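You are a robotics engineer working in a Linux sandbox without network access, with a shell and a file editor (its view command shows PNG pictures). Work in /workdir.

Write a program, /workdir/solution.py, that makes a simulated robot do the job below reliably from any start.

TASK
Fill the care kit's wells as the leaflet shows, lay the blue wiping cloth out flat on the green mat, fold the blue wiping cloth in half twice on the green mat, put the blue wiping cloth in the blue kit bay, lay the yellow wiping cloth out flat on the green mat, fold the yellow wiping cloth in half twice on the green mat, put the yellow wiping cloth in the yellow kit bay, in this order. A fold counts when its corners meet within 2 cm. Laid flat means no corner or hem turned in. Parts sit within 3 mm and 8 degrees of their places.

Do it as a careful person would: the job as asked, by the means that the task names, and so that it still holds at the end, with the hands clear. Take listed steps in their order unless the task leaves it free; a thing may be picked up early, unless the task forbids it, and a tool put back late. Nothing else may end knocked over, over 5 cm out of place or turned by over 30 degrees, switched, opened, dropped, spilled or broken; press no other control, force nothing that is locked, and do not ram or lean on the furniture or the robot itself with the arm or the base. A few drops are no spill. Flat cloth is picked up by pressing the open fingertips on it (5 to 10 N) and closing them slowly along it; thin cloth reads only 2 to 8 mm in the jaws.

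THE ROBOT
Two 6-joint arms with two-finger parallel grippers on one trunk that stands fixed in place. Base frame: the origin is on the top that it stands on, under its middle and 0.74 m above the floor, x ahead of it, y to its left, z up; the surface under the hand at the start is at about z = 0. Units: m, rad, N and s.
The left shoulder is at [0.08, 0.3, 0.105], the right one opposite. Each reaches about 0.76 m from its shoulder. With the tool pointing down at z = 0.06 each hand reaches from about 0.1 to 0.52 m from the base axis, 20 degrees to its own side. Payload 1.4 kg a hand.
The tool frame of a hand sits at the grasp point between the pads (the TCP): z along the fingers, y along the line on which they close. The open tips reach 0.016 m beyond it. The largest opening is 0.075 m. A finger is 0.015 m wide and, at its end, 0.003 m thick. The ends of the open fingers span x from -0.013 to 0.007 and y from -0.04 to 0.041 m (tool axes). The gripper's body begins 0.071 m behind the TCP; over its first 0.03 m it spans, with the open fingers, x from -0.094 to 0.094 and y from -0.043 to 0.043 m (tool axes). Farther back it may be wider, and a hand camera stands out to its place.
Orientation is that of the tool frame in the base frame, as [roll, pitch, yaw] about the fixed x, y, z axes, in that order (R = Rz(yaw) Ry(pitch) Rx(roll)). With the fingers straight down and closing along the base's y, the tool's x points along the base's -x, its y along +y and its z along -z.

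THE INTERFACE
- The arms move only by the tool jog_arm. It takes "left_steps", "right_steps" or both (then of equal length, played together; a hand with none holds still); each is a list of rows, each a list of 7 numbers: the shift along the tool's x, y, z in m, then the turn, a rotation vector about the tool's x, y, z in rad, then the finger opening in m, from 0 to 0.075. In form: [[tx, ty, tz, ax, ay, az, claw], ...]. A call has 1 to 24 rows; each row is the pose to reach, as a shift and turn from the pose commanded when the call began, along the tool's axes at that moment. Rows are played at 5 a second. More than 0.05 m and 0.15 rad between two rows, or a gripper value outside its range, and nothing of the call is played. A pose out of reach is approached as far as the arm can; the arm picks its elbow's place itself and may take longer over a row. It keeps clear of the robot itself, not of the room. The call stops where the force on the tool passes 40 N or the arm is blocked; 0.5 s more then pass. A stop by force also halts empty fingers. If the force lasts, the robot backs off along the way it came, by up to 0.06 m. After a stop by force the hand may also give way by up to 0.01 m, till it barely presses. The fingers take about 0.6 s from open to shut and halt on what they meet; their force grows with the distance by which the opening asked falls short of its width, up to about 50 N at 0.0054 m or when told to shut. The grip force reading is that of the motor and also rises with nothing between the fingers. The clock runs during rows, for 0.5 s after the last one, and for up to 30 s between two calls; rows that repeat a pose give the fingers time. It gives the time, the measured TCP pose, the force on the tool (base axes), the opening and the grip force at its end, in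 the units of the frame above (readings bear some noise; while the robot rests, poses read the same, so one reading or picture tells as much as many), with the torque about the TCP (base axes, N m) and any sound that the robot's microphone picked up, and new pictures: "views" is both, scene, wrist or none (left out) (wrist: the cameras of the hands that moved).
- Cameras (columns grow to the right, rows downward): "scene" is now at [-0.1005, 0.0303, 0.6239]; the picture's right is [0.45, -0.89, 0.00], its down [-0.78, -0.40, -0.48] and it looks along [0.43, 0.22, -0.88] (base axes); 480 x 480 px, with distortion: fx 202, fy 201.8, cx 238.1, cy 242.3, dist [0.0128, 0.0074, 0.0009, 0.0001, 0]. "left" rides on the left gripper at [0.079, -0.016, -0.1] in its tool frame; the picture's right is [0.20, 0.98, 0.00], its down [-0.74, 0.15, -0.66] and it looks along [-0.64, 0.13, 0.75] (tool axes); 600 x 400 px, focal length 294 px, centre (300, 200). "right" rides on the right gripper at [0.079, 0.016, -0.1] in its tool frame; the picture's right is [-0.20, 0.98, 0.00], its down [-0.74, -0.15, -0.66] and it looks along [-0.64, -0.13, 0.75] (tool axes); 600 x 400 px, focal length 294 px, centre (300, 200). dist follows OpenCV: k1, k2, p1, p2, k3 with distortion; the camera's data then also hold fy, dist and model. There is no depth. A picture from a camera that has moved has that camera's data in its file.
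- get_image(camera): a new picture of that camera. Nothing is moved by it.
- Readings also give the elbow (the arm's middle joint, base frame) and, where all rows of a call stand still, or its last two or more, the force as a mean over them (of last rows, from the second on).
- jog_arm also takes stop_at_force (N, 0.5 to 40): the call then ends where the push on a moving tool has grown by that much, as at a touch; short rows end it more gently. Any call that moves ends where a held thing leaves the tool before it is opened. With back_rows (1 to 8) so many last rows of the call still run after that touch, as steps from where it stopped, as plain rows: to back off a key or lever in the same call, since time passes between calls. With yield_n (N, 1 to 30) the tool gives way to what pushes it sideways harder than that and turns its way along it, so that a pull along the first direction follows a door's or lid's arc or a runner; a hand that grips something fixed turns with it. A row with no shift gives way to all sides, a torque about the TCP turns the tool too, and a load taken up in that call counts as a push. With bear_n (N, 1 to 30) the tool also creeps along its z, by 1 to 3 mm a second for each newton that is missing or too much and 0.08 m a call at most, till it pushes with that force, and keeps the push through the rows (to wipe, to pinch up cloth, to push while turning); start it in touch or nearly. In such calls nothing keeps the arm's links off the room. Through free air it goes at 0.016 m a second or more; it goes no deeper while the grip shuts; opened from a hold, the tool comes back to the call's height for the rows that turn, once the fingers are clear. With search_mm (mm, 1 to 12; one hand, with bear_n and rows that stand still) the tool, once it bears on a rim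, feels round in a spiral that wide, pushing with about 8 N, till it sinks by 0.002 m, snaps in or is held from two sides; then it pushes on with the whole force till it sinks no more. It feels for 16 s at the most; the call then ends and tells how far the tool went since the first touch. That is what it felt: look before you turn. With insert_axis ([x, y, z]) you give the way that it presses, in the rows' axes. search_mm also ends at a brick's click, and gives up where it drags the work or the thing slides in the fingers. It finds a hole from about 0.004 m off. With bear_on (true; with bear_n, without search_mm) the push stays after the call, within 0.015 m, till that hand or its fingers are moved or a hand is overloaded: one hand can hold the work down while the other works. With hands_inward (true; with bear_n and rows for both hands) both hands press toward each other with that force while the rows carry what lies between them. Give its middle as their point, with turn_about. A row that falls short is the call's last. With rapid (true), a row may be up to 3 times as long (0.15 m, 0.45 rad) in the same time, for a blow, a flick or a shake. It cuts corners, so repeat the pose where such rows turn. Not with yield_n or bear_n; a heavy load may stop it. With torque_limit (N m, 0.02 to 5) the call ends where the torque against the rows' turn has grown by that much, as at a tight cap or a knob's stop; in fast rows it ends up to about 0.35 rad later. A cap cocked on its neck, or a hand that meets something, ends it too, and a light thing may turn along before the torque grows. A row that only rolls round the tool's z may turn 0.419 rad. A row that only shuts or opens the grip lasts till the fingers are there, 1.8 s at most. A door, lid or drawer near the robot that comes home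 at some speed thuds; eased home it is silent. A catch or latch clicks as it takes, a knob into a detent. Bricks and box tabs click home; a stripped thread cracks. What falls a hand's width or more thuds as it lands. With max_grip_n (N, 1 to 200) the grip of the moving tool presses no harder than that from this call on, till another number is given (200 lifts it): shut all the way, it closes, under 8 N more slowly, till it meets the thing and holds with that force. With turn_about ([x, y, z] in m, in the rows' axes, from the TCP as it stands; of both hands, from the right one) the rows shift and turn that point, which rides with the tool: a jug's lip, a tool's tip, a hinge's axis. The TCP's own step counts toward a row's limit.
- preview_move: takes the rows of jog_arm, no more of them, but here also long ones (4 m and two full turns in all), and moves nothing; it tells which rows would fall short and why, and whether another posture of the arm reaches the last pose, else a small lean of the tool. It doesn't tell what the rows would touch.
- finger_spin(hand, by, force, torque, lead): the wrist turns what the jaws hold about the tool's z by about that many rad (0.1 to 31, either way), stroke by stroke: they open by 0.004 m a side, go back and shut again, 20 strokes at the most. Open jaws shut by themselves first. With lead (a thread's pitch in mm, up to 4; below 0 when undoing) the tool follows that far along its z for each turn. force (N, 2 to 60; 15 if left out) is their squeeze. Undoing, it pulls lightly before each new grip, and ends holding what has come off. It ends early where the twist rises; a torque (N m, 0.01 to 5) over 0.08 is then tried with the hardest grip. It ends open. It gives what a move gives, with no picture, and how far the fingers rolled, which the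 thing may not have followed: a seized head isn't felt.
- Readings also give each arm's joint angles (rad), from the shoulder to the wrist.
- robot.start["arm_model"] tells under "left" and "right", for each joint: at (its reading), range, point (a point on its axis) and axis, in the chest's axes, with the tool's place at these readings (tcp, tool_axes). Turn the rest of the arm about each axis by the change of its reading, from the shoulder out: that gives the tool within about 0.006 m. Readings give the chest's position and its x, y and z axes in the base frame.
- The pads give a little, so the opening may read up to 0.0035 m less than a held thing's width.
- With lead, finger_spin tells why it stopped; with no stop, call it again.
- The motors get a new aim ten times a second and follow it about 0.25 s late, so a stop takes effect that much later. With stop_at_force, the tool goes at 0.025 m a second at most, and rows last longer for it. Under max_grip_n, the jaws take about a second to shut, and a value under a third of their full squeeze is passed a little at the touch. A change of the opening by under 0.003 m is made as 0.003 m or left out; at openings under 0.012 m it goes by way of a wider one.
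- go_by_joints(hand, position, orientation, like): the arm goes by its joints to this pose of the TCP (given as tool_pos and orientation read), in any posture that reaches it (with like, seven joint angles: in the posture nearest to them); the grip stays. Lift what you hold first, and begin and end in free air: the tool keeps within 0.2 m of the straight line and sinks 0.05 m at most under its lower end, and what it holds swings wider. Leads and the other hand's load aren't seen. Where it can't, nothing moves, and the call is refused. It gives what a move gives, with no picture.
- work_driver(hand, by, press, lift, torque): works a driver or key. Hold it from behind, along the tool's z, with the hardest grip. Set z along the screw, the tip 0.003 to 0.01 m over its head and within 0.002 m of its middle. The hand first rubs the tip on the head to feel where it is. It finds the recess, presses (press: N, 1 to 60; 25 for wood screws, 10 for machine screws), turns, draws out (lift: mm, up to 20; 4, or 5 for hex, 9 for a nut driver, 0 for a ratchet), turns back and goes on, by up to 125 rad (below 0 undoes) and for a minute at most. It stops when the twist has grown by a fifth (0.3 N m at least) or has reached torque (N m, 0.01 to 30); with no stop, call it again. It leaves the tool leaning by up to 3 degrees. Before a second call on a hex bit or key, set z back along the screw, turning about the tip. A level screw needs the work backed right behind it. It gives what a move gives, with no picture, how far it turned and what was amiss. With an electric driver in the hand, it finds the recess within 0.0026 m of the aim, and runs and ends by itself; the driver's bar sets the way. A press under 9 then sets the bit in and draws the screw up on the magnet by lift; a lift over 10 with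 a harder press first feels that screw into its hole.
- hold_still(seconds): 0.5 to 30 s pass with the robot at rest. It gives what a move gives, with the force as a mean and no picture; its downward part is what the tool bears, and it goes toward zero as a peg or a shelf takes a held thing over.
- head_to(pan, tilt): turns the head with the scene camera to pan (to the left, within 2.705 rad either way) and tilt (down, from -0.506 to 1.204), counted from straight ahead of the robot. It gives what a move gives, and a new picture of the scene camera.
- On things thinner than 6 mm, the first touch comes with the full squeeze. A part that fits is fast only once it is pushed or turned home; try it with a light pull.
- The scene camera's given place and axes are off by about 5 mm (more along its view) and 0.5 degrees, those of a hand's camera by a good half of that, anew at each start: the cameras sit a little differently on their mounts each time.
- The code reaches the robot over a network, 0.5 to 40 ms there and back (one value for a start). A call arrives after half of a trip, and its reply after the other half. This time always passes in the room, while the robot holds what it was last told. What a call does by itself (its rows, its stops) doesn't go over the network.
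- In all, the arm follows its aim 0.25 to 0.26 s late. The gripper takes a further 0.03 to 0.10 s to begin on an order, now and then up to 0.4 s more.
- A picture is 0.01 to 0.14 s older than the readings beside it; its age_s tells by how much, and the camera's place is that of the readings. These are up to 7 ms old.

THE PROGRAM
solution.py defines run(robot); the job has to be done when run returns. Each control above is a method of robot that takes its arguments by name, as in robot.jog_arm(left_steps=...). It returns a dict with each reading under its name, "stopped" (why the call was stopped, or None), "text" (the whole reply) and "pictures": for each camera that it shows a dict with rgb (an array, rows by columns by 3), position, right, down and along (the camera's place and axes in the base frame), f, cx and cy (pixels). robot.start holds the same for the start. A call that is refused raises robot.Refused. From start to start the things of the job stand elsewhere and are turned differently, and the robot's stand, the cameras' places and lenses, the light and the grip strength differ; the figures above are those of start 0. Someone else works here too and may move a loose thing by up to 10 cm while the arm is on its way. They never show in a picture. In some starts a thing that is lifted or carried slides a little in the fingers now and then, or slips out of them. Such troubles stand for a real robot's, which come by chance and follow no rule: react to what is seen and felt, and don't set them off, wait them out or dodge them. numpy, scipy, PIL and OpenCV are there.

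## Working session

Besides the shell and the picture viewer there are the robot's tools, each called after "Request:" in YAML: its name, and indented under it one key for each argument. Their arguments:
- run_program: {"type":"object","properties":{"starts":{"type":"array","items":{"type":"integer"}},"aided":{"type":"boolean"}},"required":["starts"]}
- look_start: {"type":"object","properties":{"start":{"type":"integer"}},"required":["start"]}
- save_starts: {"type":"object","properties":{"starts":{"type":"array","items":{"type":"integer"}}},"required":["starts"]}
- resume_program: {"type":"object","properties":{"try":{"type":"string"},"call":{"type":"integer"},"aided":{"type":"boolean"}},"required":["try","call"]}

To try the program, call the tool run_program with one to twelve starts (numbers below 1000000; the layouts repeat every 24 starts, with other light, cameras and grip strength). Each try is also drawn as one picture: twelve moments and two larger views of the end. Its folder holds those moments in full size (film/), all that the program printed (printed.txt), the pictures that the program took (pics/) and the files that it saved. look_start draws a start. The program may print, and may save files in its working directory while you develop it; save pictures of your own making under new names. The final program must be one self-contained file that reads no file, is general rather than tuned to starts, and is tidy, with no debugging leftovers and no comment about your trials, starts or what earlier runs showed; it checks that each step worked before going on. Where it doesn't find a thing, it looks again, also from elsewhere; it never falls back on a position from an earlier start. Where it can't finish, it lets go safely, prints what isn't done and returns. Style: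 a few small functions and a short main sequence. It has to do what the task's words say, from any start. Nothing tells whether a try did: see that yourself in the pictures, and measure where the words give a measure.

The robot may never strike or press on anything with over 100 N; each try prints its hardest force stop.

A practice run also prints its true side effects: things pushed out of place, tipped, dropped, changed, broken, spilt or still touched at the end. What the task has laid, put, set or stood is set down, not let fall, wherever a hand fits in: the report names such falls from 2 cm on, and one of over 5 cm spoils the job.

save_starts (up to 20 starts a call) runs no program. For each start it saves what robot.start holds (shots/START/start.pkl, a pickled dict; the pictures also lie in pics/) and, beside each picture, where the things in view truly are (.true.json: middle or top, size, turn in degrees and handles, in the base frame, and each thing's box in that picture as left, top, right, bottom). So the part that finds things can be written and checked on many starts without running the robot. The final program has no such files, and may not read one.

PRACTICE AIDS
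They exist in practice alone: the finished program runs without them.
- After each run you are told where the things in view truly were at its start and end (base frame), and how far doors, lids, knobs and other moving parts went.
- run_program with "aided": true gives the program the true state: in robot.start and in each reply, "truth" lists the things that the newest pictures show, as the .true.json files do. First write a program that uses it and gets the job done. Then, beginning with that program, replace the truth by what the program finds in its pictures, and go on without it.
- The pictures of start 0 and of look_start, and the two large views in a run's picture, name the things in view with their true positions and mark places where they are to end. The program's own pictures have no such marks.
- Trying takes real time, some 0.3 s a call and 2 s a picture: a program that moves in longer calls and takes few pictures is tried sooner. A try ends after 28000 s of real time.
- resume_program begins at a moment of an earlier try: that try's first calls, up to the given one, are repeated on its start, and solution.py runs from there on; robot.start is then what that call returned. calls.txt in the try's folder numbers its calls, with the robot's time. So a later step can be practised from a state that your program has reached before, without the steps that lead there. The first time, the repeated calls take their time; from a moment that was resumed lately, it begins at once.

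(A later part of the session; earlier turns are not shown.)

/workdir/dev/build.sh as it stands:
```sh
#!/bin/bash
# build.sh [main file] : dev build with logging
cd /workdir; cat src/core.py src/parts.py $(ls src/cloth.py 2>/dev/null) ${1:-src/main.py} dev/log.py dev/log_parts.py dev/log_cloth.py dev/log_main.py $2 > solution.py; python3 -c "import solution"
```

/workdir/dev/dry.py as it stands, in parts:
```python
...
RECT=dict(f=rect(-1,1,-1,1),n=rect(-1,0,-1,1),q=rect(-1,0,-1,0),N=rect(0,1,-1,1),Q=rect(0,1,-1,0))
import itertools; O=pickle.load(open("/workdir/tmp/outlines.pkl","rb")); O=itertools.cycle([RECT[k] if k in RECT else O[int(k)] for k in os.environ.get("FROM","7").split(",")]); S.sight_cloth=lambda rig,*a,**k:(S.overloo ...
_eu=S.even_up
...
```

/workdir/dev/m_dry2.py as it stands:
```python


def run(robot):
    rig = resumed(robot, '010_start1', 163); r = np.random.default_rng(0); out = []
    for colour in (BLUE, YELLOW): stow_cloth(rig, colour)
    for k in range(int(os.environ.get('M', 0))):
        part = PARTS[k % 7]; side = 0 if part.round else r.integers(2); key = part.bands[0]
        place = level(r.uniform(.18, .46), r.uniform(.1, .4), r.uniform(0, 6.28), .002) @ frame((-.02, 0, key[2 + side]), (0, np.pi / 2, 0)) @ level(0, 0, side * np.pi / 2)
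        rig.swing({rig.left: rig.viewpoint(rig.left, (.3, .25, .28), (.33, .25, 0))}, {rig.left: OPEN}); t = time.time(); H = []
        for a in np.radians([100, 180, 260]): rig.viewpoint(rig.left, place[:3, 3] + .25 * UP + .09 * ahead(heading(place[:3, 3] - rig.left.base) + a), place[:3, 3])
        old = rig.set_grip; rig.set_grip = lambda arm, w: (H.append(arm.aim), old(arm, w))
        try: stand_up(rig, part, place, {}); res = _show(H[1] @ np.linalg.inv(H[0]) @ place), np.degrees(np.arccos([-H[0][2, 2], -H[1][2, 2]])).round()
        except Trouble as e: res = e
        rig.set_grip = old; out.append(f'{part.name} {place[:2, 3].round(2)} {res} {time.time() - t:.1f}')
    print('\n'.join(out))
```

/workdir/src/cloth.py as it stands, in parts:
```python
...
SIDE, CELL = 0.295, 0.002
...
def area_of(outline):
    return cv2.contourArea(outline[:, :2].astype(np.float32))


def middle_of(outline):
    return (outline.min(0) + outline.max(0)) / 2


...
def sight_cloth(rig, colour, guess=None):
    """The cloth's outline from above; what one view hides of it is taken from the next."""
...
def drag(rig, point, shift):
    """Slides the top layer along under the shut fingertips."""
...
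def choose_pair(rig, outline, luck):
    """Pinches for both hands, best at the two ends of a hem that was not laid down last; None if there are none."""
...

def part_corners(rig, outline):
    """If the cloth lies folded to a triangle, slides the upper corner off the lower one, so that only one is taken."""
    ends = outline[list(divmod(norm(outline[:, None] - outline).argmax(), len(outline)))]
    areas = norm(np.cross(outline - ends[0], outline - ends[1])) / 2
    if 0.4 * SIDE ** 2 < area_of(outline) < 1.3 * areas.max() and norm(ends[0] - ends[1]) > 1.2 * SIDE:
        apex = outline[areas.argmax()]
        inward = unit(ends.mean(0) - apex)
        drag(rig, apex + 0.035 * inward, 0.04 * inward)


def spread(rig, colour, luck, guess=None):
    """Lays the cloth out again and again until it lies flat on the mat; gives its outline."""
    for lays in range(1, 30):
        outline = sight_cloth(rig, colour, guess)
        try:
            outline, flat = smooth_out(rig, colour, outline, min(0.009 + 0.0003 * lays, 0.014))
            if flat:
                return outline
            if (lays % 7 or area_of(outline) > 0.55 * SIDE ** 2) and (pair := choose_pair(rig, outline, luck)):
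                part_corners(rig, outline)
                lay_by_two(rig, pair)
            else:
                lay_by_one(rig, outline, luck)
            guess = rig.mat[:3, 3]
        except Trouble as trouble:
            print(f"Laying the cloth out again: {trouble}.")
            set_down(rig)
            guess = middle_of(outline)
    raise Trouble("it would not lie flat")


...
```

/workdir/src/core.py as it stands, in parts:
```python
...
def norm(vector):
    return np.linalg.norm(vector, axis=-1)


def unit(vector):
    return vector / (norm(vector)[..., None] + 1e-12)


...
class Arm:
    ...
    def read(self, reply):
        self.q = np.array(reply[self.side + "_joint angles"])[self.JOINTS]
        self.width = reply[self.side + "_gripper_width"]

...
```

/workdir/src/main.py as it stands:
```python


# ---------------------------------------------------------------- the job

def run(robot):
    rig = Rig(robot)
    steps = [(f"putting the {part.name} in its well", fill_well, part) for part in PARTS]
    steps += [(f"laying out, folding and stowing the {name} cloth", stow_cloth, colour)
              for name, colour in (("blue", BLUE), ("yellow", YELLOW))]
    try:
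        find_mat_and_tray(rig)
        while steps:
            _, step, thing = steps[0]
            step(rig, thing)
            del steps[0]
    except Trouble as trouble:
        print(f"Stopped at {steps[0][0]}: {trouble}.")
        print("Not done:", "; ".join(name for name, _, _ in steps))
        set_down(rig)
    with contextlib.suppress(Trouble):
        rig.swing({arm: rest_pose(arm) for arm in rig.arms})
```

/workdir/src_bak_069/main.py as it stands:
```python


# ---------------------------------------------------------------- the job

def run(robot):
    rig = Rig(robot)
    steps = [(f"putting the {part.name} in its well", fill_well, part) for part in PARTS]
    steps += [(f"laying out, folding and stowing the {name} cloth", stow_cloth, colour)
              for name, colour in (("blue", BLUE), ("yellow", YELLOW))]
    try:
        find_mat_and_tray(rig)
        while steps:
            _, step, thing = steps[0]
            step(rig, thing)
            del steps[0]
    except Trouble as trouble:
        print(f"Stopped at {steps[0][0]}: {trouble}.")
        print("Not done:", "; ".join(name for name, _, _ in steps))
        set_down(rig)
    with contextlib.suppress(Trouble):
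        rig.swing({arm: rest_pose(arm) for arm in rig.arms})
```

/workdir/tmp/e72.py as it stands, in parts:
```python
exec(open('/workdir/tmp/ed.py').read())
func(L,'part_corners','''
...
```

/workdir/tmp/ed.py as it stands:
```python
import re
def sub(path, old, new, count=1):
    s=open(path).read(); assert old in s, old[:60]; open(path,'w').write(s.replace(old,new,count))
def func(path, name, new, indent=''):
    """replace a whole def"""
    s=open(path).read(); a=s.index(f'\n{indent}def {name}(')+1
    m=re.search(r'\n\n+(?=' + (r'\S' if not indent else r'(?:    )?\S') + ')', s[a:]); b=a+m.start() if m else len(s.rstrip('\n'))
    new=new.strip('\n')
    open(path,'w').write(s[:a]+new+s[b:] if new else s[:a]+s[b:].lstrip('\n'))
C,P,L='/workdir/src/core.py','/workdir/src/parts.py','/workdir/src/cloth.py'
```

View /workdir/tmp/a.png

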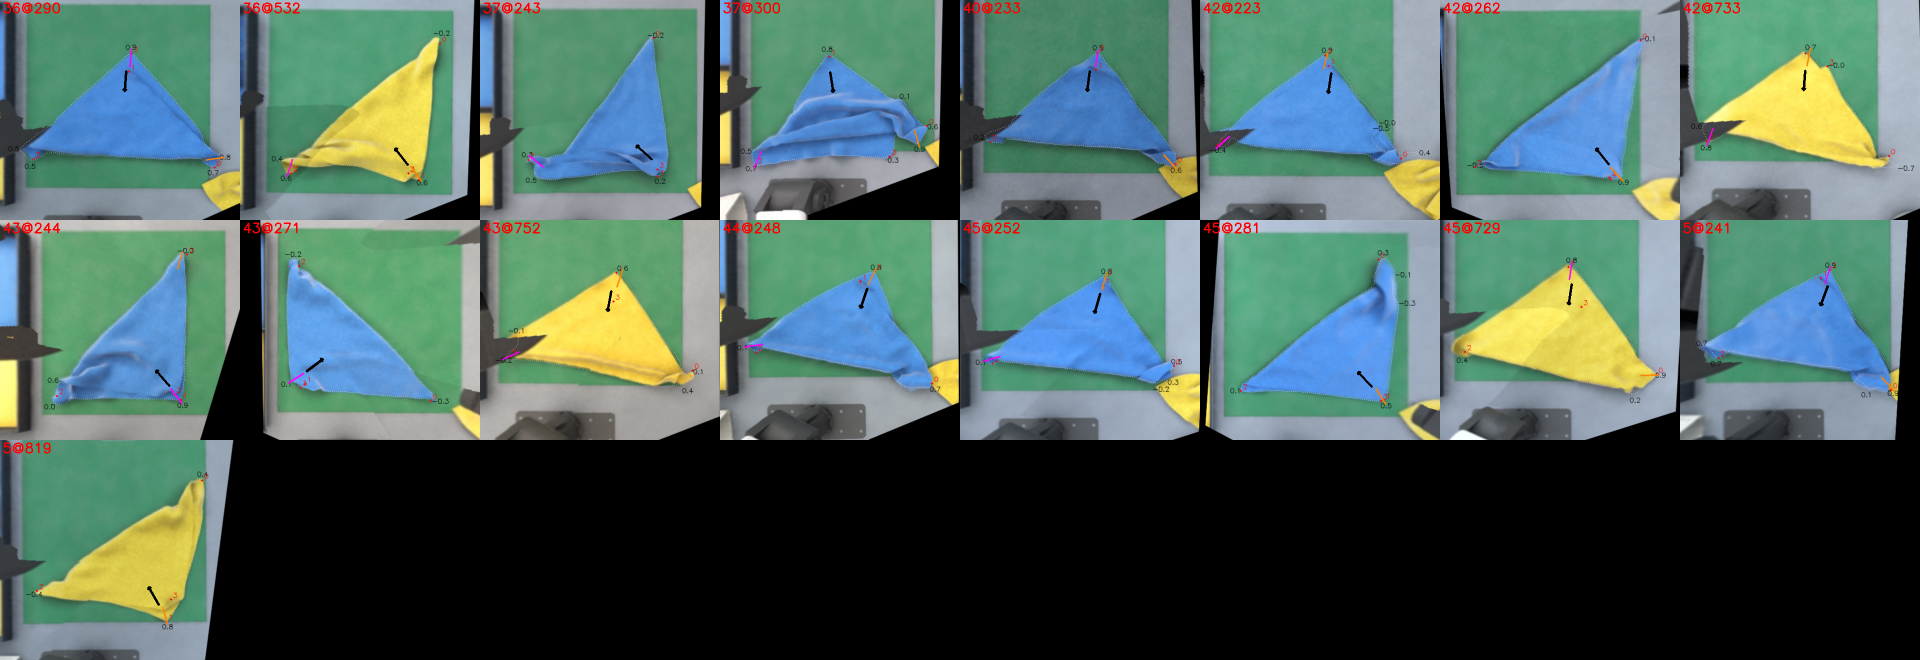

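```bash
cd /workdir && cat > tmp/e73.py <<'EOF'
exec(open('/workdir/tmp/ed.py').read())
func(L,'part_corners','''
def part_corners(rig, colour, outline):
    """If the cloth lies folded to a triangle, slides the upper corner off the lower one. Gives the outline."""
    ends = outline[list(divmod(norm(outline[:, None] - outline).argmax(), len(outline)))]
    areas = norm(np.cross(outline - ends[0], outline - ends[1])) / 2
    if norm(ends[0] - ends[1]) < 1.2 * SIDE or not 0.4 * SIDE ** 2 < area_of(outline) < 1.3 * areas.max():
        return outline
    apex = outline[areas.argmax()]
    inward = unit(ends.mean(0) - apex)
    drag(rig, apex + 0.035 * inward, 0.04 * inward)
    return sight_cloth(rig, colour, middle_of(outline))
''')
sub(L,'''            if (lays % 7 or area_of(outline) > 0.55 * SIDE ** 2) and (pair := choose_pair(rig, outline, luck)):
                part_corners(rig, outline)
''','''            outline = part_corners(rig, colour, outline)
            if (lays % 7 or area_of(outline) > 0.55 * SIDE ** 2) and (pair := choose_pair(rig, outline, luck)):
''')
sub('/workdir/dev/dry.py','O[int(k)] for k','O[int(k)][3] for k')
EOF
python3 tmp/e73.py; dev/build.sh dev/m_dry2.py dev/x_batch.py && N=070 M=7 FROM=0,1,1,11,11,46,46,47,48,50,Q,f,N,N,Q,Q python3 dev/dry.py 040_start9 > /dev/null;  grep -E "SLIDE|FORCED|Trace|END|again|VARIANT|LOGERR|DRAG|LAYONE|bottle|brush|pot" /tmp/070_start1/log.txt | cut -c1-150 | head -40
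```

```text
[163 0s] VARIANT 0.7 0.01
[207 56s]   DRAG [393, 225] [-40, 3]
[251 113s]   DRAG [213, 152] [32, 24]
[295 169s]   DRAG [306, 271] [-40, -6]
[394 295s]   LAYONE
[558 518s] VARIANT 0.95 0.003
[602 572s]   DRAG [393, 225] [-40, 3]
[645 627s]   DRAG [213, 152] [32, 24]
[689 684s]   DRAG [306, 271] [-40, -6]
[788 810s]   LAYONE
[938 1007s]   SLIDE [449, 88] [0.1 1.  0. ] 0
[945 1016s] Beginning the cloth again: FORCED.
[999 1082s]   DRAG [393, 225] [-40, 3]
[1043 1138s]   DRAG [213, 152] [32, 24]
[1087 1195s]   DRAG [306, 271] [-40, -6]
[1186 1321s]   LAYONE
[1417 1678s] cleaner bottle [0.34 0.18] ('[205.  89.  20.] [-35.  85.  35.]', array([0., 0.])) 1.1
defoamer bottle [0.17 0.35] ('[246.2 129.9  -1. ] [ 0.  -0.   0.1]', array([35., 55.])) 0.6
grease pot [0.42 0.34] ('[227.3 118.5  22. ] [-24.3  87.6  24.3]', array([0., 0.])) 1.0
hand brush [0.28 0.09] ('[246.2 129.9  -1. ] [0.  0.  0.1]', array([45., 45.])) 0.6
[1417 1678s] END real 54 cpu 55 pics 150
```

```bash
cd /workdir && dev/build.sh src/main.py dev/x_batch.py && cat dev/limit && cp -r src src_bak_070
```

```text
85
```

Request:
run_program:
  starts: [37,38,39,46,47,48,49,50,51,52,53,54]
  aided: true

```text
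start 37: the program ran to its end; ended at 1691 s after 1040 calls; force stops 0; side effects: none; picture: runs/070_start37/film.png
truly, at the start (base frame, m): defoamer bottle middle [0.24, 0.149, 0.045], turned 72.0 degrees; test strip tube middle [0.397, 0.371, 0.039], turned 117.0 degrees; grease pot middle [0.332, 0.392, 0.024], turned 68.0 degrees; drain stopper middle [0.227, 0.22, 0.022], turned 117.0 degrees; fuse case middle [0.326, 0.24, 0.025], turned 125.0 degrees; hand brush middle [0.303, 0.144, 0.024], turned 109.0 degrees; wiping cloth middle [0.378, -0.049, 0.019], its own corners [[0.423, -0.158, 0.024], [0.366, -0.081, 0.001], [0.276, 0.072, 0.003], [0.41, -0.138, 0.039]], 25% lying open; green mat top [0.335, 0.25, 0.002], turned 90.0 degrees; blue kit bay top [0.412, 0.555, 0.004], turned 90.0 degrees; wiping cloth middle [0.166, -0.065, 0.016], its own corners [[0.281, -0.098, 0.003], [0.185, -0.076, 0.001], [0.16, 0.085, 0.011], [0.046, -0.073, 0.003]], 30% lying open; yellow kit bay top [0.218, 0.555, 0.004], turned 90.0 degrees; care kit tray middle [0.315, 0.597, 0.012], turned 90.0 degrees
truly, at the end (base frame, m): cleaner bottle middle [0.152, 0.696, 0.059], turned 129.0 degrees; defoamer bottle middle [0.211, 0.697, 0.047], turned 118.0 degrees; test strip tube middle [0.263, 0.697, 0.041], turned 137.0 degrees; grease pot middle [0.321, 0.696, 0.026], turned 87.0 degrees; drain stopper middle [0.386, 0.696, 0.024], turned 127.0 degrees; fuse case middle [0.439, 0.698, 0.027], turned 90.0 degrees; hand brush middle [0.487, 0.696, 0.026], turned 90.0 degrees; wiping cloth middle [0.428, 0.577, 0.009], its own corners [[0.51, 0.544, 0.027], [0.506, 0.518, 0.017], [0.506, 0.519, 0.02], [0.504, 0.517, 0.019]], 25% lying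 open; green mat top [0.335, 0.25, 0.002], turned 90.0 degrees; blue kit bay top [0.412, 0.555, 0.004], turned 90.0 degrees; wiping cloth middle [0.217, 0.562, 0.008], its own corners [[0.29, 0.493, 0.011], [0.283, 0.492, 0.005], [0.287, 0.495, 0.017], [0.288, 0.496, 0.016]], 26% lying open; yellow kit bay top [0.218, 0.555, 0.004], turned 90.0 degrees; care kit tray middle [0.315, 0.597, 0.012], turned 90.0 degrees; leaflet middle [-0.072, 0.635, 0.133], turned 103.0 degrees

start 38: the program ran to its end; ended at 2131 s after 1314 calls; force stops 0; side effects: none; picture: runs/070_start38/film.png
truly, at the start (base frame, m): cleaner bottle middle [0.357, 0.299, 0.057], turned 96.0 degrees; defoamer bottle middle [0.182, 0.178, 0.045], turned 90.0 degrees; test strip tube middle [0.283, 0.291, 0.039], turned 82.0 degrees; grease pot middle [0.281, 0.388, 0.024], turned 114.0 degrees; drain stopper middle [0.252, 0.151, 0.022], turned 113.0 degrees; fuse case middle [0.386, 0.374, 0.025], turned 84.0 degrees; hand brush middle [0.423, 0.165, 0.024], turned 85.0 degrees; wiping cloth middle [0.378, -0.049, 0.019], its own corners [[0.423, -0.158, 0.024], [0.366, -0.081, 0.001], [0.276, 0.072, 0.003], [0.41, -0.138, 0.039]], 25% lying open; green mat top [0.335, 0.25, 0.002], turned 90.0 degrees; blue kit bay top [0.412, 0.555, 0.004], turned 90.0 degrees; wiping cloth middle [0.166, -0.065, 0.016], its own corners [[0.281, -0.098, 0.003], [0.185, -0.076, 0.001], [0.16, 0.085, 0.011], [0.046, -0.073, 0.003]], 30% lying open; yellow kit bay top [0.218, 0.555, 0.004], turned 90.0 degrees; care kit tray middle [0.315, 0.597, 0.012], turned 90.0 degrees
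truly, at the end (base frame, m): cleaner bottle middle [0.152, 0.697, 0.059], turned 156.0 degrees; defoamer bottle middle [0.211, 0.698, 0.047], turned 120.0 degrees; test strip tube middle [0.262, 0.697, 0.041], turned 112.0 degrees; grease pot middle [0.321, 0.697, 0.026], turned 134.0 degrees; drain stopper middle [0.386, 0.697, 0.024], turned 154.0 degrees; fuse case middle [0.44, 0.697, 0.027], turned 90.0 degrees; hand brush middle [0.487, 0.697, 0.026], turned 89.0 degrees; wiping cloth middle [0.398, 0.544, 0.008], its own corners [[0.455, 0.47, 0.023], [0.449, 0.461, 0.015], [0.451, 0.462, 0.017], [0.458, 0.467, 0.011]], 26% lying open; green mat top [0.335, 0.25, 0.002], turned 90.0 degrees; blue kit bay top [0.412, 0.555, 0.004], turned 90.0 degrees; wiping cloth middle [0.331, 0.238, 0.004], its own corners [[0.175, 0.102, 0.003], [0.199, 0.39, 0.003], [0.489, 0.378, 0.003], [0.465, 0.087, 0.003]], 98% lying open; yellow kit bay top [0.218, 0.556, 0.004], turned 90.0 degrees

start 39: the program ran to its end; ended at 1984 s after 1198 calls; force stops 0; side effects: none; picture: runs/070_start39/film.png
truly, at the start (base frame, m): cleaner bottle middle [0.228, 0.336, 0.057], turned 86.0 degrees; defoamer bottle middle [0.192, 0.179, 0.045], turned 91.0 degrees; test strip tube middle [0.298, 0.317, 0.039], turned 83.0 degrees; grease pot middle [0.303, 0.384, 0.024], turned 98.0 degrees; drain stopper middle [0.384, 0.236, 0.022], turned 78.0 degrees; fuse case middle [0.383, 0.306, 0.025], turned 87.0 degrees; hand brush middle [0.284, 0.115, 0.024], turned 71.0 degrees; wiping cloth middle [0.378, -0.049, 0.019], its own corners [[0.423, -0.158, 0.024], [0.366, -0.081, 0.001], [0.276, 0.072, 0.003], [0.41, -0.138, 0.039]], 25% lying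 open; green mat top [0.335, 0.25, 0.002], turned 90.0 degrees; blue kit bay top [0.412, 0.555, 0.004], turned 90.0 degrees; wiping cloth middle [0.166, -0.065, 0.016], its own corners [[0.281, -0.098, 0.003], [0.185, -0.076, 0.001], [0.16, 0.085, 0.011], [0.046, -0.073, 0.003]], 30% lying open; yellow kit bay top [0.218, 0.555, 0.004], turned 90.0 degrees; care kit tray middle [0.315, 0.597, 0.012], turned 90.0 degrees
truly, at the end (base frame, m): defoamer bottle middle [0.211, 0.696, 0.047], turned 133.0 degrees; test strip tube middle [0.262, 0.697, 0.041], turned 113.0 degrees; grease pot middle [0.321, 0.696, 0.026], turned 108.0 degrees; drain stopper middle [0.386, 0.696, 0.024], turned 58.0 degrees; fuse case middle [0.438, 0.697, 0.027], turned 90.0 degrees; hand brush middle [0.487, 0.696, 0.026], turned 90.0 degrees; wiping cloth middle [0.418, 0.559, 0.009], its own corners [[0.482, 0.481, 0.011], [0.485, 0.488, 0.017], [0.485, 0.502, 0.012], [0.482, 0.48, 0.005]], 26% lying open; green mat top [0.335, 0.25, 0.002], turned 90.0 degrees; blue kit bay top [0.412, 0.555, 0.004], turned 90.0 degrees; wiping cloth middle [0.206, 0.555, 0.01], its own corners [[0.268, 0.478, 0.01], [0.264, 0.473, 0.007], [0.258, 0.487, 0.016], [0.264, 0.481, 0.019]], 26% lying open; yellow kit bay top [0.218, 0.555, 0.004], turned 90.0 degrees; care kit tray middle [0.315, 0.597, 0.012], turned 90.0 degrees; leaflet middle [-0.01, 0.689, 0.133], turned 86.0 degrees

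start 46: the program ran to its end; ended at 1890 s after 1195 calls; force stops 0; side effects: none; picture: runs/070_start46/film.png
truly, at the start (base frame, m): cleaner bottle middle [0.245, 0.32, 0.057], turned 81.0 degrees; defoamer bottle middle [0.235, 0.207, 0.045], turned 78.0 degrees; test strip tube middle [0.281, 0.386, 0.039], turned 62.0 degrees; grease pot middle [0.359, 0.318, 0.024], turned 75.0 degrees; drain stopper middle [0.418, 0.175, 0.022], turned 92.0 degrees; fuse case middle [0.352, 0.217, 0.025], turned 100.0 degrees; hand brush middle [0.352, 0.119, 0.024], turned 103.0 degrees; wiping cloth middle [0.378, -0.049, 0.019], its own corners [[0.423, -0.158, 0.024], [0.366, -0.081, 0.001], [0.276, 0.072, 0.003], [0.41, -0.138, 0.039]], 25% lying open; green mat top [0.335, 0.25, 0.002], turned 90.0 degrees; blue kit bay top [0.412, 0.555, 0.004], turned 90.0 degrees; wiping cloth middle [0.166, -0.065, 0.016], its own corners [[0.281, -0.098, 0.003], [0.185, -0.076, 0.001], [0.16, 0.085, 0.011], [0.046, -0.073, 0.003]], 30% lying open; yellow kit bay top [0.218, 0.555, 0.004], turned 90.0 degrees; care kit tray middle [0.315, 0.597, 0.012], turned 90.0 degrees
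truly, at the end (base frame, m): cleaner bottle middle [0.152, 0.697, 0.059], turned 141.0 degrees; defoamer bottle middle [0.211, 0.697, 0.047], turned 116.0 degrees; test strip tube middle [0.262, 0.697, 0.041], turned 72.0 degrees; grease pot middle [0.32, 0.697, 0.026], turned 116.0 degrees; drain stopper middle [0.386, 0.696, 0.024], turned 142.0 degrees; fuse case middle [0.439, 0.698, 0.027], turned 91.0 degrees; hand brush middle [0.487, 0.697, 0.026], turned 91.0 degrees; wiping cloth middle [0.413, 0.556, 0.008], its own corners [[0.476, 0.483, 0.01], [0.48, 0.484, 0.01], [0.479, 0.485, 0.014], [0.472, 0.477, 0.005]], 26% lying open; green mat top [0.335, 0.25, 0.002], turned 90.0 degrees; blue kit bay top [0.412, 0.555, 0.004], turned 90.0 degrees; wiping cloth middle [0.208, 0.571, 0.011], its own corners [[0.283, 0.498, 0.009], [0.27, 0.502, 0.013], [0.268, 0.506, 0.012], [0.278, 0.503, 0.018]], 26% lying open; yellow kit bay top [0.218, 0.555, 0.004], turned 90.0 degrees; care kit tray middle [0.315, 0.597, 0.012], turned 90.0 degrees; leaflet middle [-0.043, 0.611, 0.133], turned 104.0 degrees

start 47: the program ran to its end; ended at 2107 s after 1281 calls; force stops 0; side effects: none; picture: runs/070_start47/film.png
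truly, at the start (base frame, m): cleaner bottle middle [0.218, 0.35, 0.057], turned 102.0 degrees; defoamer bottle middle [0.204, 0.232, 0.045], turned 103.0 degrees; test strip tube middle [0.403, 0.33, 0.039], turned 65.0 degrees; grease pot middle [0.344, 0.398, 0.024], turned 83.0 degrees; drain stopper middle [0.401, 0.251, 0.022], turned 93.0 degrees; fuse case middle [0.263, 0.247, 0.025], turned 113.0 degrees; hand brush middle [0.237, 0.162, 0.024], turned 80.0 degrees; wiping cloth middle [0.378, -0.049, 0.019], its own corners [[0.423, -0.158, 0.024], [0.366, -0.081, 0.001], [0.276, 0.072, 0.003], [0.41, -0.138, 0.039]], 25% lying open; green mat top [0.335, 0.25, 0.002], turned 90.0 degrees; blue kit bay top [0.412, 0.555, 0.004], turned 90.0 degrees; wiping cloth middle [0.166, -0.065, 0.016], its own corners [[0.281, -0.098, 0.003], [0.185, -0.076, 0.001], [0.16, 0.085, 0.011], [0.046, -0.073, 0.003]], 30% lying open; yellow kit bay top [0.218, 0.555, 0.004], turned 90.0 degrees; care kit tray middle [0.315, 0.597, 0.012], turned 90.0 degrees
truly, at the end (base frame, m): cleaner bottle middle [0.152, 0.696, 0.059], turned 132.0 degrees; test strip tube middle [0.262, 0.696, 0.041], turned 95.0 degrees; grease pot middle [0.321, 0.696, 0.026], turned 93.0 degrees; drain stopper middle [0.386, 0.696, 0.024], turned 133.0 degrees; fuse case middle [0.438, 0.696, 0.027], turned 90.0 degrees; hand brush middle [0.487, 0.697, 0.026], turned 91.0 degrees; wiping cloth middle [0.423, 0.549, 0.008], its own corners [[0.485, 0.472, 0.013], [0.488, 0.472, 0.014], [0.49, 0.479, 0.016], [0.48, 0.471, 0.011]], 26% lying open; green mat top [0.335, 0.25, 0.002], turned 90.0 degrees; blue kit bay top [0.412, 0.555, 0.004], turned 90.0 degrees; wiping cloth middle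 [0.331, 0.223, 0.004], its own corners [[0.215, 0.364, 0.02], [0.489, 0.345, 0.003], [0.447, 0.064, 0.017], [0.168, 0.105, 0.004]], 94% lying open; care kit tray middle [0.315, 0.597, 0.012], turned 90.0 degrees; leaflet middle [-0.071, 0.598, 0.133], turned 102.0 degrees; parts box middle [-0.172, 0.12, 0.038], turned 93.0 degrees; parts box middle [-0.172, -0.01, 0.03], turned 88.0 degrees; parts box middle [-0.172, 0.25, 0.045], turned 91.0 degrees; parts box middle [-0.172, -0.14, 0.045], turned 90.0 degrees
solution.py:1734: RuntimeWarning: invalid value encountered in arccos
  _after(None, 'plan_carry', lambda o, rig, part, place, goal, others: print('PLAN', part.name, place[:2, 3], o and [(np.degrees(heading(-p[:, 0])).round(), np.degrees(np.arccos(-p[2, 2])).round()) for p in o].__repr__().replace('np.float64','')))

start 48: the program ran to its end; ended at 2086 s after 1354 calls; force stops 1, the hardest at 40 N; side effects: none; picture: runs/070_start48/film.png
truly, at the start (base frame, m): defoamer bottle middle [0.209, 0.186, 0.045], turned 72.0 degrees; test strip tube middle [0.269, 0.308, 0.039], turned 76.0 degrees; grease pot middle [0.392, 0.348, 0.024], turned 108.0 degrees; drain stopper middle [0.344, 0.171, 0.022], turned 88.0 degrees; fuse case middle [0.355, 0.264, 0.025], turned 56.0 degrees; hand brush middle [0.43, 0.107, 0.024], turned 112.0 degrees; wiping cloth middle [0.378, -0.049, 0.019], its own corners [[0.423, -0.158, 0.024], [0.366, -0.081, 0.001], [0.276, 0.072, 0.003], [0.41, -0.138, 0.039]], 25% lying open; green mat top [0.335, 0.25, 0.002], turned 90.0 degrees; blue kit bay top [0.412, 0.555, 0.004], turned 90.0 degrees; wiping cloth middle [0.166, -0.065, 0.016], its own corners [[0.281, -0.098, 0.003], [0.185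, -0.076, 0.001], [0.16, 0.085, 0.011], [0.046, -0.073, 0.003]], 30% lying open; yellow kit bay top [0.218, 0.555, 0.004], turned 90.0 degrees; care kit tray middle [0.315, 0.597, 0.012], turned 90.0 degrees
truly, at the end (base frame, m): cleaner bottle middle [0.152, 0.697, 0.059], turned 118.0 degrees; defoamer bottle middle [0.212, 0.697, 0.047], turned 112.0 degrees; test strip tube middle [0.263, 0.697, 0.041], turned 96.0 degrees; grease pot middle [0.321, 0.696, 0.026], turned 138.0 degrees; drain stopper middle [0.385, 0.696, 0.024], turned 138.0 degrees; fuse case middle [0.439, 0.697, 0.027], turned 88.0 degrees; hand brush middle [0.487, 0.697, 0.026], turned 90.0 degrees; wiping cloth middle [0.417, 0.565, 0.008], its own corners [[0.489, 0.498, 0.006], [0.49, 0.5, 0.005], [0.494, 0.507, 0.02], [0.492, 0.5, 0.007]], 26% lying open; green mat top [0.335, 0.25, 0.002], turned 90.0 degrees; blue kit bay top [0.412, 0.555, 0.004], turned 90.0 degrees; wiping cloth middle [0.23, 0.563, 0.008], its own corners [[0.309, 0.505, 0.021], [0.302, 0.497, 0.005], [0.303, 0.498, 0.006], [0.303, 0.494, 0.007]], 26% lying open; yellow kit bay top [0.218, 0.555, 0.004], turned 90.0 degrees; care kit tray middle [0.315, 0.597, 0.012], turned 90.0 degrees; leaflet middle [-0.051, 0.657, 0.133], turned 79.0 degrees

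start 49: the program ran to its end; ended at 1450 s after 935 calls; force stops 0; side effects: none; picture: runs/070_start49/film.png
truly, at the start (base frame, m): cleaner bottle middle [0.227, 0.339, 0.057], turned 70.0 degrees; defoamer bottle middle [0.196, 0.184, 0.045], turned 86.0 degrees; test strip tube middle [0.369, 0.28, 0.039], turned 98.0 degrees; grease pot middle [0.315, 0.38, 0.024], turned 90.0 degrees; drain stopper middle [0.379, 0.145, 0.022], turned 88.0 degrees; fuse case middle [0.228, 0.254, 0.025], turned 106.0 degrees; hand brush middle [0.302, 0.147, 0.024], turned 74.0 degrees; wiping cloth middle [0.378, -0.049, 0.019], its own corners [[0.423, -0.158, 0.024], [0.366, -0.081, 0.001], [0.276, 0.072, 0.003], [0.41, -0.138, 0.039]], 25% lying open; green mat top [0.335, 0.25, 0.002], turned 90.0 degrees; blue kit bay top [0.412, 0.555, 0.004], turned 90.0 degrees; wiping cloth middle [0.166, -0.065, 0.016], its own corners [[0.281, -0.098, 0.003], [0.185, -0.076, 0.001], [0.16, 0.085, 0.011], [0.046, -0.073, 0.003]], 30% lying open; yellow kit bay top [0.218, 0.555, 0.004], turned 90.0 degrees; care kit tray middle [0.315, 0.597, 0.012], turned 90.0 degrees
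truly, at the end (base frame, m): cleaner bottle middle [0.153, 0.697, 0.059], turned 109.0 degrees; defoamer bottle middle [0.211, 0.697, 0.047], turned 112.0 degrees; test strip tube middle [0.263, 0.698, 0.041], turned 128.0 degrees; grease pot middle [0.322, 0.697, 0.026], turned 110.0 degrees; drain stopper middle [0.386, 0.696, 0.024], turned 177.0 degrees; fuse case middle [0.439, 0.696, 0.027], turned 90.0 degrees; hand brush middle [0.486, 0.697, 0.026], turned 90.0 degrees; wiping cloth middle [0.404, 0.553, 0.008], its own corners [[0.463, 0.475, 0.007], [0.46, 0.467, 0.005], [0.465, 0.482, 0.022], [0.462, 0.472, 0.005]], 27% lying open; green mat top [0.335, 0.25, 0.002], turned 90.0 degrees; blue kit bay top [0.412, 0.555, 0.004], turned 90.0 degrees; wiping cloth middle [0.227, 0.568, 0.009], its own corners [[0.308, 0.51, 0.013], [0.308, 0.511, 0.015], [0.306, 0.508, 0.005], [0.303, 0.508, 0.01]], 25% lying open; yellow kit bay top [0.218, 0.555, 0.004], turned 90.0 degrees; care kit tray middle [0.315, 0.597, 0.012], turned 90.0 degrees; leaflet middle [-0.033, 0.708, 0.133], turned 91.0 degrees

start 50: the program ran to its end; ended at 1502 s after 974 calls; force stops 0; side effects: none; picture: runs/070_start50/film.png
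truly, at the start (base frame, m): cleaner bottle middle [0.204, 0.364, 0.057], turned 71.0 degrees; defoamer bottle middle [0.223, 0.172, 0.045], turned 60.0 degrees; test strip tube middle [0.339, 0.27, 0.039], turned 78.0 degrees; grease pot middle [0.37, 0.348, 0.024], turned 75.0 degrees; drain stopper middle [0.359, 0.182, 0.022], turned 93.0 degrees; fuse case middle [0.237, 0.248, 0.025], turned 101.0 degrees; hand brush middle [0.324, 0.1, 0.024], turned 107.0 degrees; wiping cloth middle [0.378, -0.049, 0.019], its own corners [[0.423, -0.158, 0.024], [0.366, -0.081, 0.001], [0.276, 0.072, 0.003], [0.41, -0.138, 0.039]], 25% lying open; green mat top [0.335, 0.25, 0.002], turned 90.0 degrees; blue kit bay top [0.412, 0.555, 0.004], turned 90.0 degrees; wiping cloth middle [0.166, -0.065, 0.016], its own corners [[0.281, -0.098, 0.003], [0.185, -0.076, 0.001], [0.16, 0.085, 0.011], [0.046, -0.073, 0.003]], 30% lying open; yellow kit bay top [0.218, 0.555, 0.004], turned 90.0 degrees; care kit tray middle [0.315, 0.597, 0.012], turned 90.0 degrees
truly, at the end (base frame, m): cleaner bottle middle [0.152, 0.696, 0.059], turned 100.0 degrees; defoamer bottle middle [0.211, 0.696, 0.047], turned 113.0 degrees; test strip tube middle [0.262, 0.698, 0.041], turned 118.0 degrees; grease pot middle [0.322, 0.697, 0.026], turned 104.0 degrees; drain stopper middle [0.385, 0.697, 0.024], turned 144.0 degrees; fuse case middle [0.439, 0.696, 0.027], turned 90.0 degrees; hand brush middle [0.487, 0.697, 0.026], turned 90.0 degrees; wiping cloth middle [0.432, 0.566, 0.009], its own corners [[0.506, 0.506, 0.006], [0.508, 0.515, 0.026], [0.506, 0.502, 0.023], [0.505, 0.499, 0.005]], 26% lying open; green mat top [0.335, 0.25, 0.002], turned 90.0 degrees; blue kit bay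 top [0.412, 0.555, 0.004], turned 90.0 degrees; wiping cloth middle [0.211, 0.55, 0.009], its own corners [[0.276, 0.466, 0.005], [0.27, 0.466, 0.011], [0.257, 0.471, 0.015], [0.256, 0.481, 0.023]], 26% lying open; yellow kit bay top [0.218, 0.555, 0.004], turned 90.0 degrees; care kit tray middle [0.315, 0.597, 0.012], turned 90.0 degrees; leaflet middle [-0.049, 0.674, 0.133], turned 88.0 degrees

start 51: the program ran to its end; ended at 1581 s after 1041 calls; force stops 0; side effects: none; picture: runs/070_start51/film.png
truly, at the start (base frame, m): defoamer bottle middle [0.235, 0.215, 0.045], turned 76.0 degrees; test strip tube middle [0.305, 0.309, 0.039], turned 116.0 degrees; grease pot middle [0.389, 0.377, 0.024], turned 68.0 degrees; drain stopper middle [0.389, 0.28, 0.022], turned 94.0 degrees; fuse case middle [0.299, 0.235, 0.025], turned 88.0 degrees; hand brush middle [0.358, 0.11, 0.024], turned 121.0 degrees; wiping cloth middle [0.378, -0.049, 0.019], its own corners [[0.423, -0.158, 0.024], [0.366, -0.081, 0.001], [0.276, 0.072, 0.003], [0.41, -0.138, 0.039]], 25% lying open; blue kit bay top [0.412, 0.555, 0.004], turned 90.0 degrees; wiping cloth middle [0.166, -0.065, 0.016], its own corners [[0.281, -0.098, 0.003], [0.185, -0.076, 0.001], [0.16, 0.085, 0.011], [0.046, -0.073, 0.003]], 30% lying open; yellow kit bay top [0.218, 0.555, 0.004], turned 90.0 degrees; care kit tray middle [0.315, 0.597, 0.012], turned 90.0 degrees
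truly, at the end (base frame, m): cleaner bottle middle [0.152, 0.696, 0.059], turned 92.0 degrees; defoamer bottle middle [0.211, 0.696, 0.047], turned 107.0 degrees; test strip tube middle [0.262, 0.697, 0.041], turned 147.0 degrees; grease pot middle [0.321, 0.696, 0.026], turned 97.0 degrees; drain stopper middle [0.386, 0.696, 0.024], turned 134.0 degrees; fuse case middle [0.438, 0.697, 0.027], turned 91.0 degrees; hand brush middle [0.487, 0.697, 0.026], turned 90.0 degrees; wiping cloth middle [0.413, 0.561, 0.008], its own corners [[0.486, 0.492, 0.005], [0.477, 0.498, 0.023], [0.478, 0.486, 0.01], [0.486, 0.493, 0.007]], 27% lying open; green mat top [0.335, 0.25, 0.002], turned 90.0 degrees; blue kit bay top [0.412, 0.555, 0.004], turned 90.0 degrees; wiping cloth middle [0.227, 0.551, 0.009], its own corners [[0.283, 0.493, 0.018], [0.3, 0.472, 0.005], [0.294, 0.469, 0.015], [0.297, 0.485, 0.012]], 26% lying open; yellow kit bay top [0.218, 0.555, 0.004], turned 90.0 degrees; care kit tray middle [0.315, 0.597, 0.012], turned 90.0 degrees; leaflet middle [-0.009, 0.682, 0.133], turned 90.0 degrees

start 52: the program ran to its end; ended at 1521 s after 1003 calls; force stops 0; side effects: none; picture: runs/070_start52/film.png
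truly, at the start (base frame, m): cleaner bottle middle [0.238, 0.37, 0.057], turned 83.0 degrees; defoamer bottle middle [0.231, 0.2, 0.045], turned 110.0 degrees; test strip tube middle [0.35, 0.269, 0.039], turned 76.0 degrees; grease pot middle [0.343, 0.39, 0.024], turned 75.0 degrees; drain stopper middle [0.314, 0.177, 0.022], turned 109.0 degrees; fuse case middle [0.286, 0.247, 0.025], turned 95.0 degrees; hand brush middle [0.186, 0.109, 0.024], turned 96.0 degrees; wiping cloth middle [0.378, -0.049, 0.019], its own corners [[0.423, -0.158, 0.024], [0.366, -0.081, 0.001], [0.276, 0.072, 0.003], [0.41, -0.138, 0.039]], 25% lying open; green mat top [0.335, 0.25, 0.002], turned 90.0 degrees; blue kit bay top [0.412, 0.555, 0.004], turned 90.0 degrees; wiping cloth middle [0.166, -0.065, 0.016], its own corners [[0.281, -0.098, 0.003], [0.185, -0.076, 0.001], [0.16, 0.085, 0.011], [0.046, -0.073, 0.003]], 30% lying open; yellow kit bay top [0.218, 0.555, 0.004], turned 90.0 degrees; care kit tray middle [0.315, 0.597, 0.012], turned 90.0 degrees
truly, at the end (base frame, m): cleaner bottle middle [0.152, 0.696, 0.059], turned 123.0 degrees; defoamer bottle middle [0.211, 0.696, 0.047], turned 135.0 degrees; test strip tube middle [0.262, 0.697, 0.041], turned 149.0 degrees; grease pot middle [0.321, 0.696, 0.026], turned 96.0 degrees; drain stopper middle [0.386, 0.696, 0.024], turned 169.0 degrees; fuse case middle [0.439, 0.697, 0.027], turned 92.0 degrees; hand brush middle [0.488, 0.697, 0.026], turned 90.0 degrees; wiping cloth middle [0.417, 0.566, 0.009], its own corners [[0.487, 0.509, 0.015], [0.49, 0.51, 0.014], [0.493, 0.494, 0.009], [0.492, 0.49, 0.009]], 26% lying open; green mat top [0.335, 0.25, 0.002], turned 90.0 degrees; blue kit bay top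 [0.412, 0.555, 0.004], turned 90.0 degrees; wiping cloth middle [0.21, 0.55, 0.008], its own corners [[0.264, 0.469, 0.007], [0.268, 0.47, 0.007], [0.272, 0.477, 0.012], [0.271, 0.468, 0.005]], 26% lying open; yellow kit bay top [0.218, 0.555, 0.004], turned 90.0 degrees; care kit tray middle [0.315, 0.597, 0.012], turned 90.0 degrees; leaflet middle [-0.025, 0.617, 0.133], turned 94.0 degrees

start 53: the program ran to its end; ended at 2150 s after 1363 calls; force stops 0; side effects: none; picture: runs/070_start53/film.png
truly, at the start (base frame, m): defoamer bottle middle [0.2, 0.185, 0.045], turned 78.0 degrees; test strip tube middle [0.28, 0.306, 0.039], turned 89.0 degrees; grease pot middle [0.379, 0.391, 0.024], turned 97.0 degrees; drain stopper middle [0.392, 0.202, 0.022], turned 77.0 degrees; fuse case middle [0.355, 0.277, 0.025], turned 87.0 degrees; hand brush middle [0.359, 0.117, 0.024], turned 73.0 degrees; wiping cloth middle [0.378, -0.049, 0.019], its own corners [[0.423, -0.158, 0.024], [0.366, -0.081, 0.001], [0.276, 0.072, 0.003], [0.41, -0.138, 0.039]], 25% lying open; green mat top [0.335, 0.25, 0.002], turned 90.0 degrees; blue kit bay top [0.412, 0.555, 0.004], turned 90.0 degrees; wiping cloth middle [0.166, -0.065, 0.016], its own corners [[0.281, -0.098, 0.003], [0.185, -0.076, 0.001], [0.16, 0.085, 0.011], [0.046, -0.073, 0.003]], 30% lying open; yellow kit bay top [0.218, 0.555, 0.004], turned 90.0 degrees; care kit tray middle [0.315, 0.597, 0.012], turned 90.0 degrees
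truly, at the end (base frame, m): cleaner bottle middle [0.152, 0.697, 0.059], turned 148.0 degrees; defoamer bottle middle [0.211, 0.698, 0.047], turned 108.0 degrees; test strip tube middle [0.261, 0.697, 0.041], turned 119.0 degrees; grease pot middle [0.321, 0.696, 0.026], turned 117.0 degrees; drain stopper middle [0.386, 0.696, 0.024], turned 128.0 degrees; fuse case middle [0.439, 0.696, 0.027], turned 90.0 degrees; hand brush middle [0.487, 0.698, 0.026], turned 90.0 degrees; wiping cloth middle [0.416, 0.548, 0.012], its own corners [[0.474, 0.463, 0.011], [0.485, 0.472, 0.005], [0.474, 0.481, 0.014], [0.474, 0.466, 0.012]], 25% lying open; green mat top [0.335, 0.25, 0.002], turned 90.0 degrees; blue kit bay top [0.412, 0.555, 0.004], turned 90.0 degrees; wiping cloth middle [0.166, -0.065, 0.016], its own corners [[0.281, -0.098, 0.003], [0.185, -0.076, 0.001], [0.159, 0.084, 0.003], [0.046, -0.073, 0.003]], 30% lying open; care kit tray middle [0.315, 0.597, 0.012], turned 90.0 degrees; leaflet middle [-0.006, 0.65, 0.133], turned 89.0 degrees

start 54: the program ran to its end; ended at 1593 s after 1013 calls; force stops 0; side effects: none; picture: runs/070_start54/film.png
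truly, at the start (base frame, m): cleaner bottle middle [0.202, 0.371, 0.057], turned 92.0 degrees; defoamer bottle middle [0.228, 0.193, 0.045], turned 60.0 degrees; test strip tube middle [0.27, 0.399, 0.039], turned 93.0 degrees; grease pot middle [0.363, 0.4, 0.024], turned 74.0 degrees; drain stopper middle [0.39, 0.274, 0.022], turned 85.0 degrees; fuse case middle [0.257, 0.273, 0.025], turned 90.0 degrees; hand brush middle [0.381, 0.109, 0.024], turned 56.0 degrees; wiping cloth middle [0.378, -0.049, 0.019], its own corners [[0.423, -0.158, 0.024], [0.366, -0.081, 0.001], [0.276, 0.072, 0.003], [0.41, -0.138, 0.039]], 25% lying open; green mat top [0.335, 0.25, 0.002], turned 90.0 degrees; blue kit bay top [0.412, 0.555, 0.004], turned 90.0 degrees; wiping cloth middle [0.166, -0.065, 0.016], its own corners [[0.281, -0.098, 0.003], [0.185, -0.076, 0.001], [0.16, 0.085, 0.011], [0.046, -0.073, 0.003]], 30% lying open; yellow kit bay top [0.218, 0.555, 0.004], turned 90.0 degrees; care kit tray middle [0.315, 0.597, 0.012], turned 90.0 degrees; leaflet middle [-0.051, 0.698, 0.133], turned 81.0 degrees
truly, at the end (base frame, m): cleaner bottle middle [0.151, 0.696, 0.059], turned 112.0 degrees; defoamer bottle middle [0.211, 0.697, 0.047], turned 90.0 degrees; test strip tube middle [0.262, 0.696, 0.041], turned 93.0 degrees; grease pot middle [0.321, 0.696, 0.026], turned 94.0 degrees; drain stopper middle [0.386, 0.696, 0.024], turned 115.0 degrees; fuse case middle [0.439, 0.697, 0.027], turned 90.0 degrees; hand brush middle [0.487, 0.697, 0.026], turned 90.0 degrees; wiping cloth middle [0.422, 0.557, 0.008], its own corners [[0.492, 0.489, 0.009], [0.486, 0.483, 0.009], [0.496, 0.493, 0.013], [0.491, 0.488, 0.007]], 26% lying open; green mat top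 [0.335, 0.25, 0.002], turned 90.0 degrees; blue kit bay top [0.412, 0.555, 0.004], turned 90.0 degrees; wiping cloth middle [0.215, 0.55, 0.009], its own corners [[0.283, 0.469, 0.006], [0.271, 0.486, 0.021], [0.266, 0.471, 0.013], [0.279, 0.472, 0.015]], 26% lying open; yellow kit bay top [0.218, 0.555, 0.004], turned 90.0 degrees; care kit tray middle [0.315, 0.597, 0.012], turned 90.0 degrees
```

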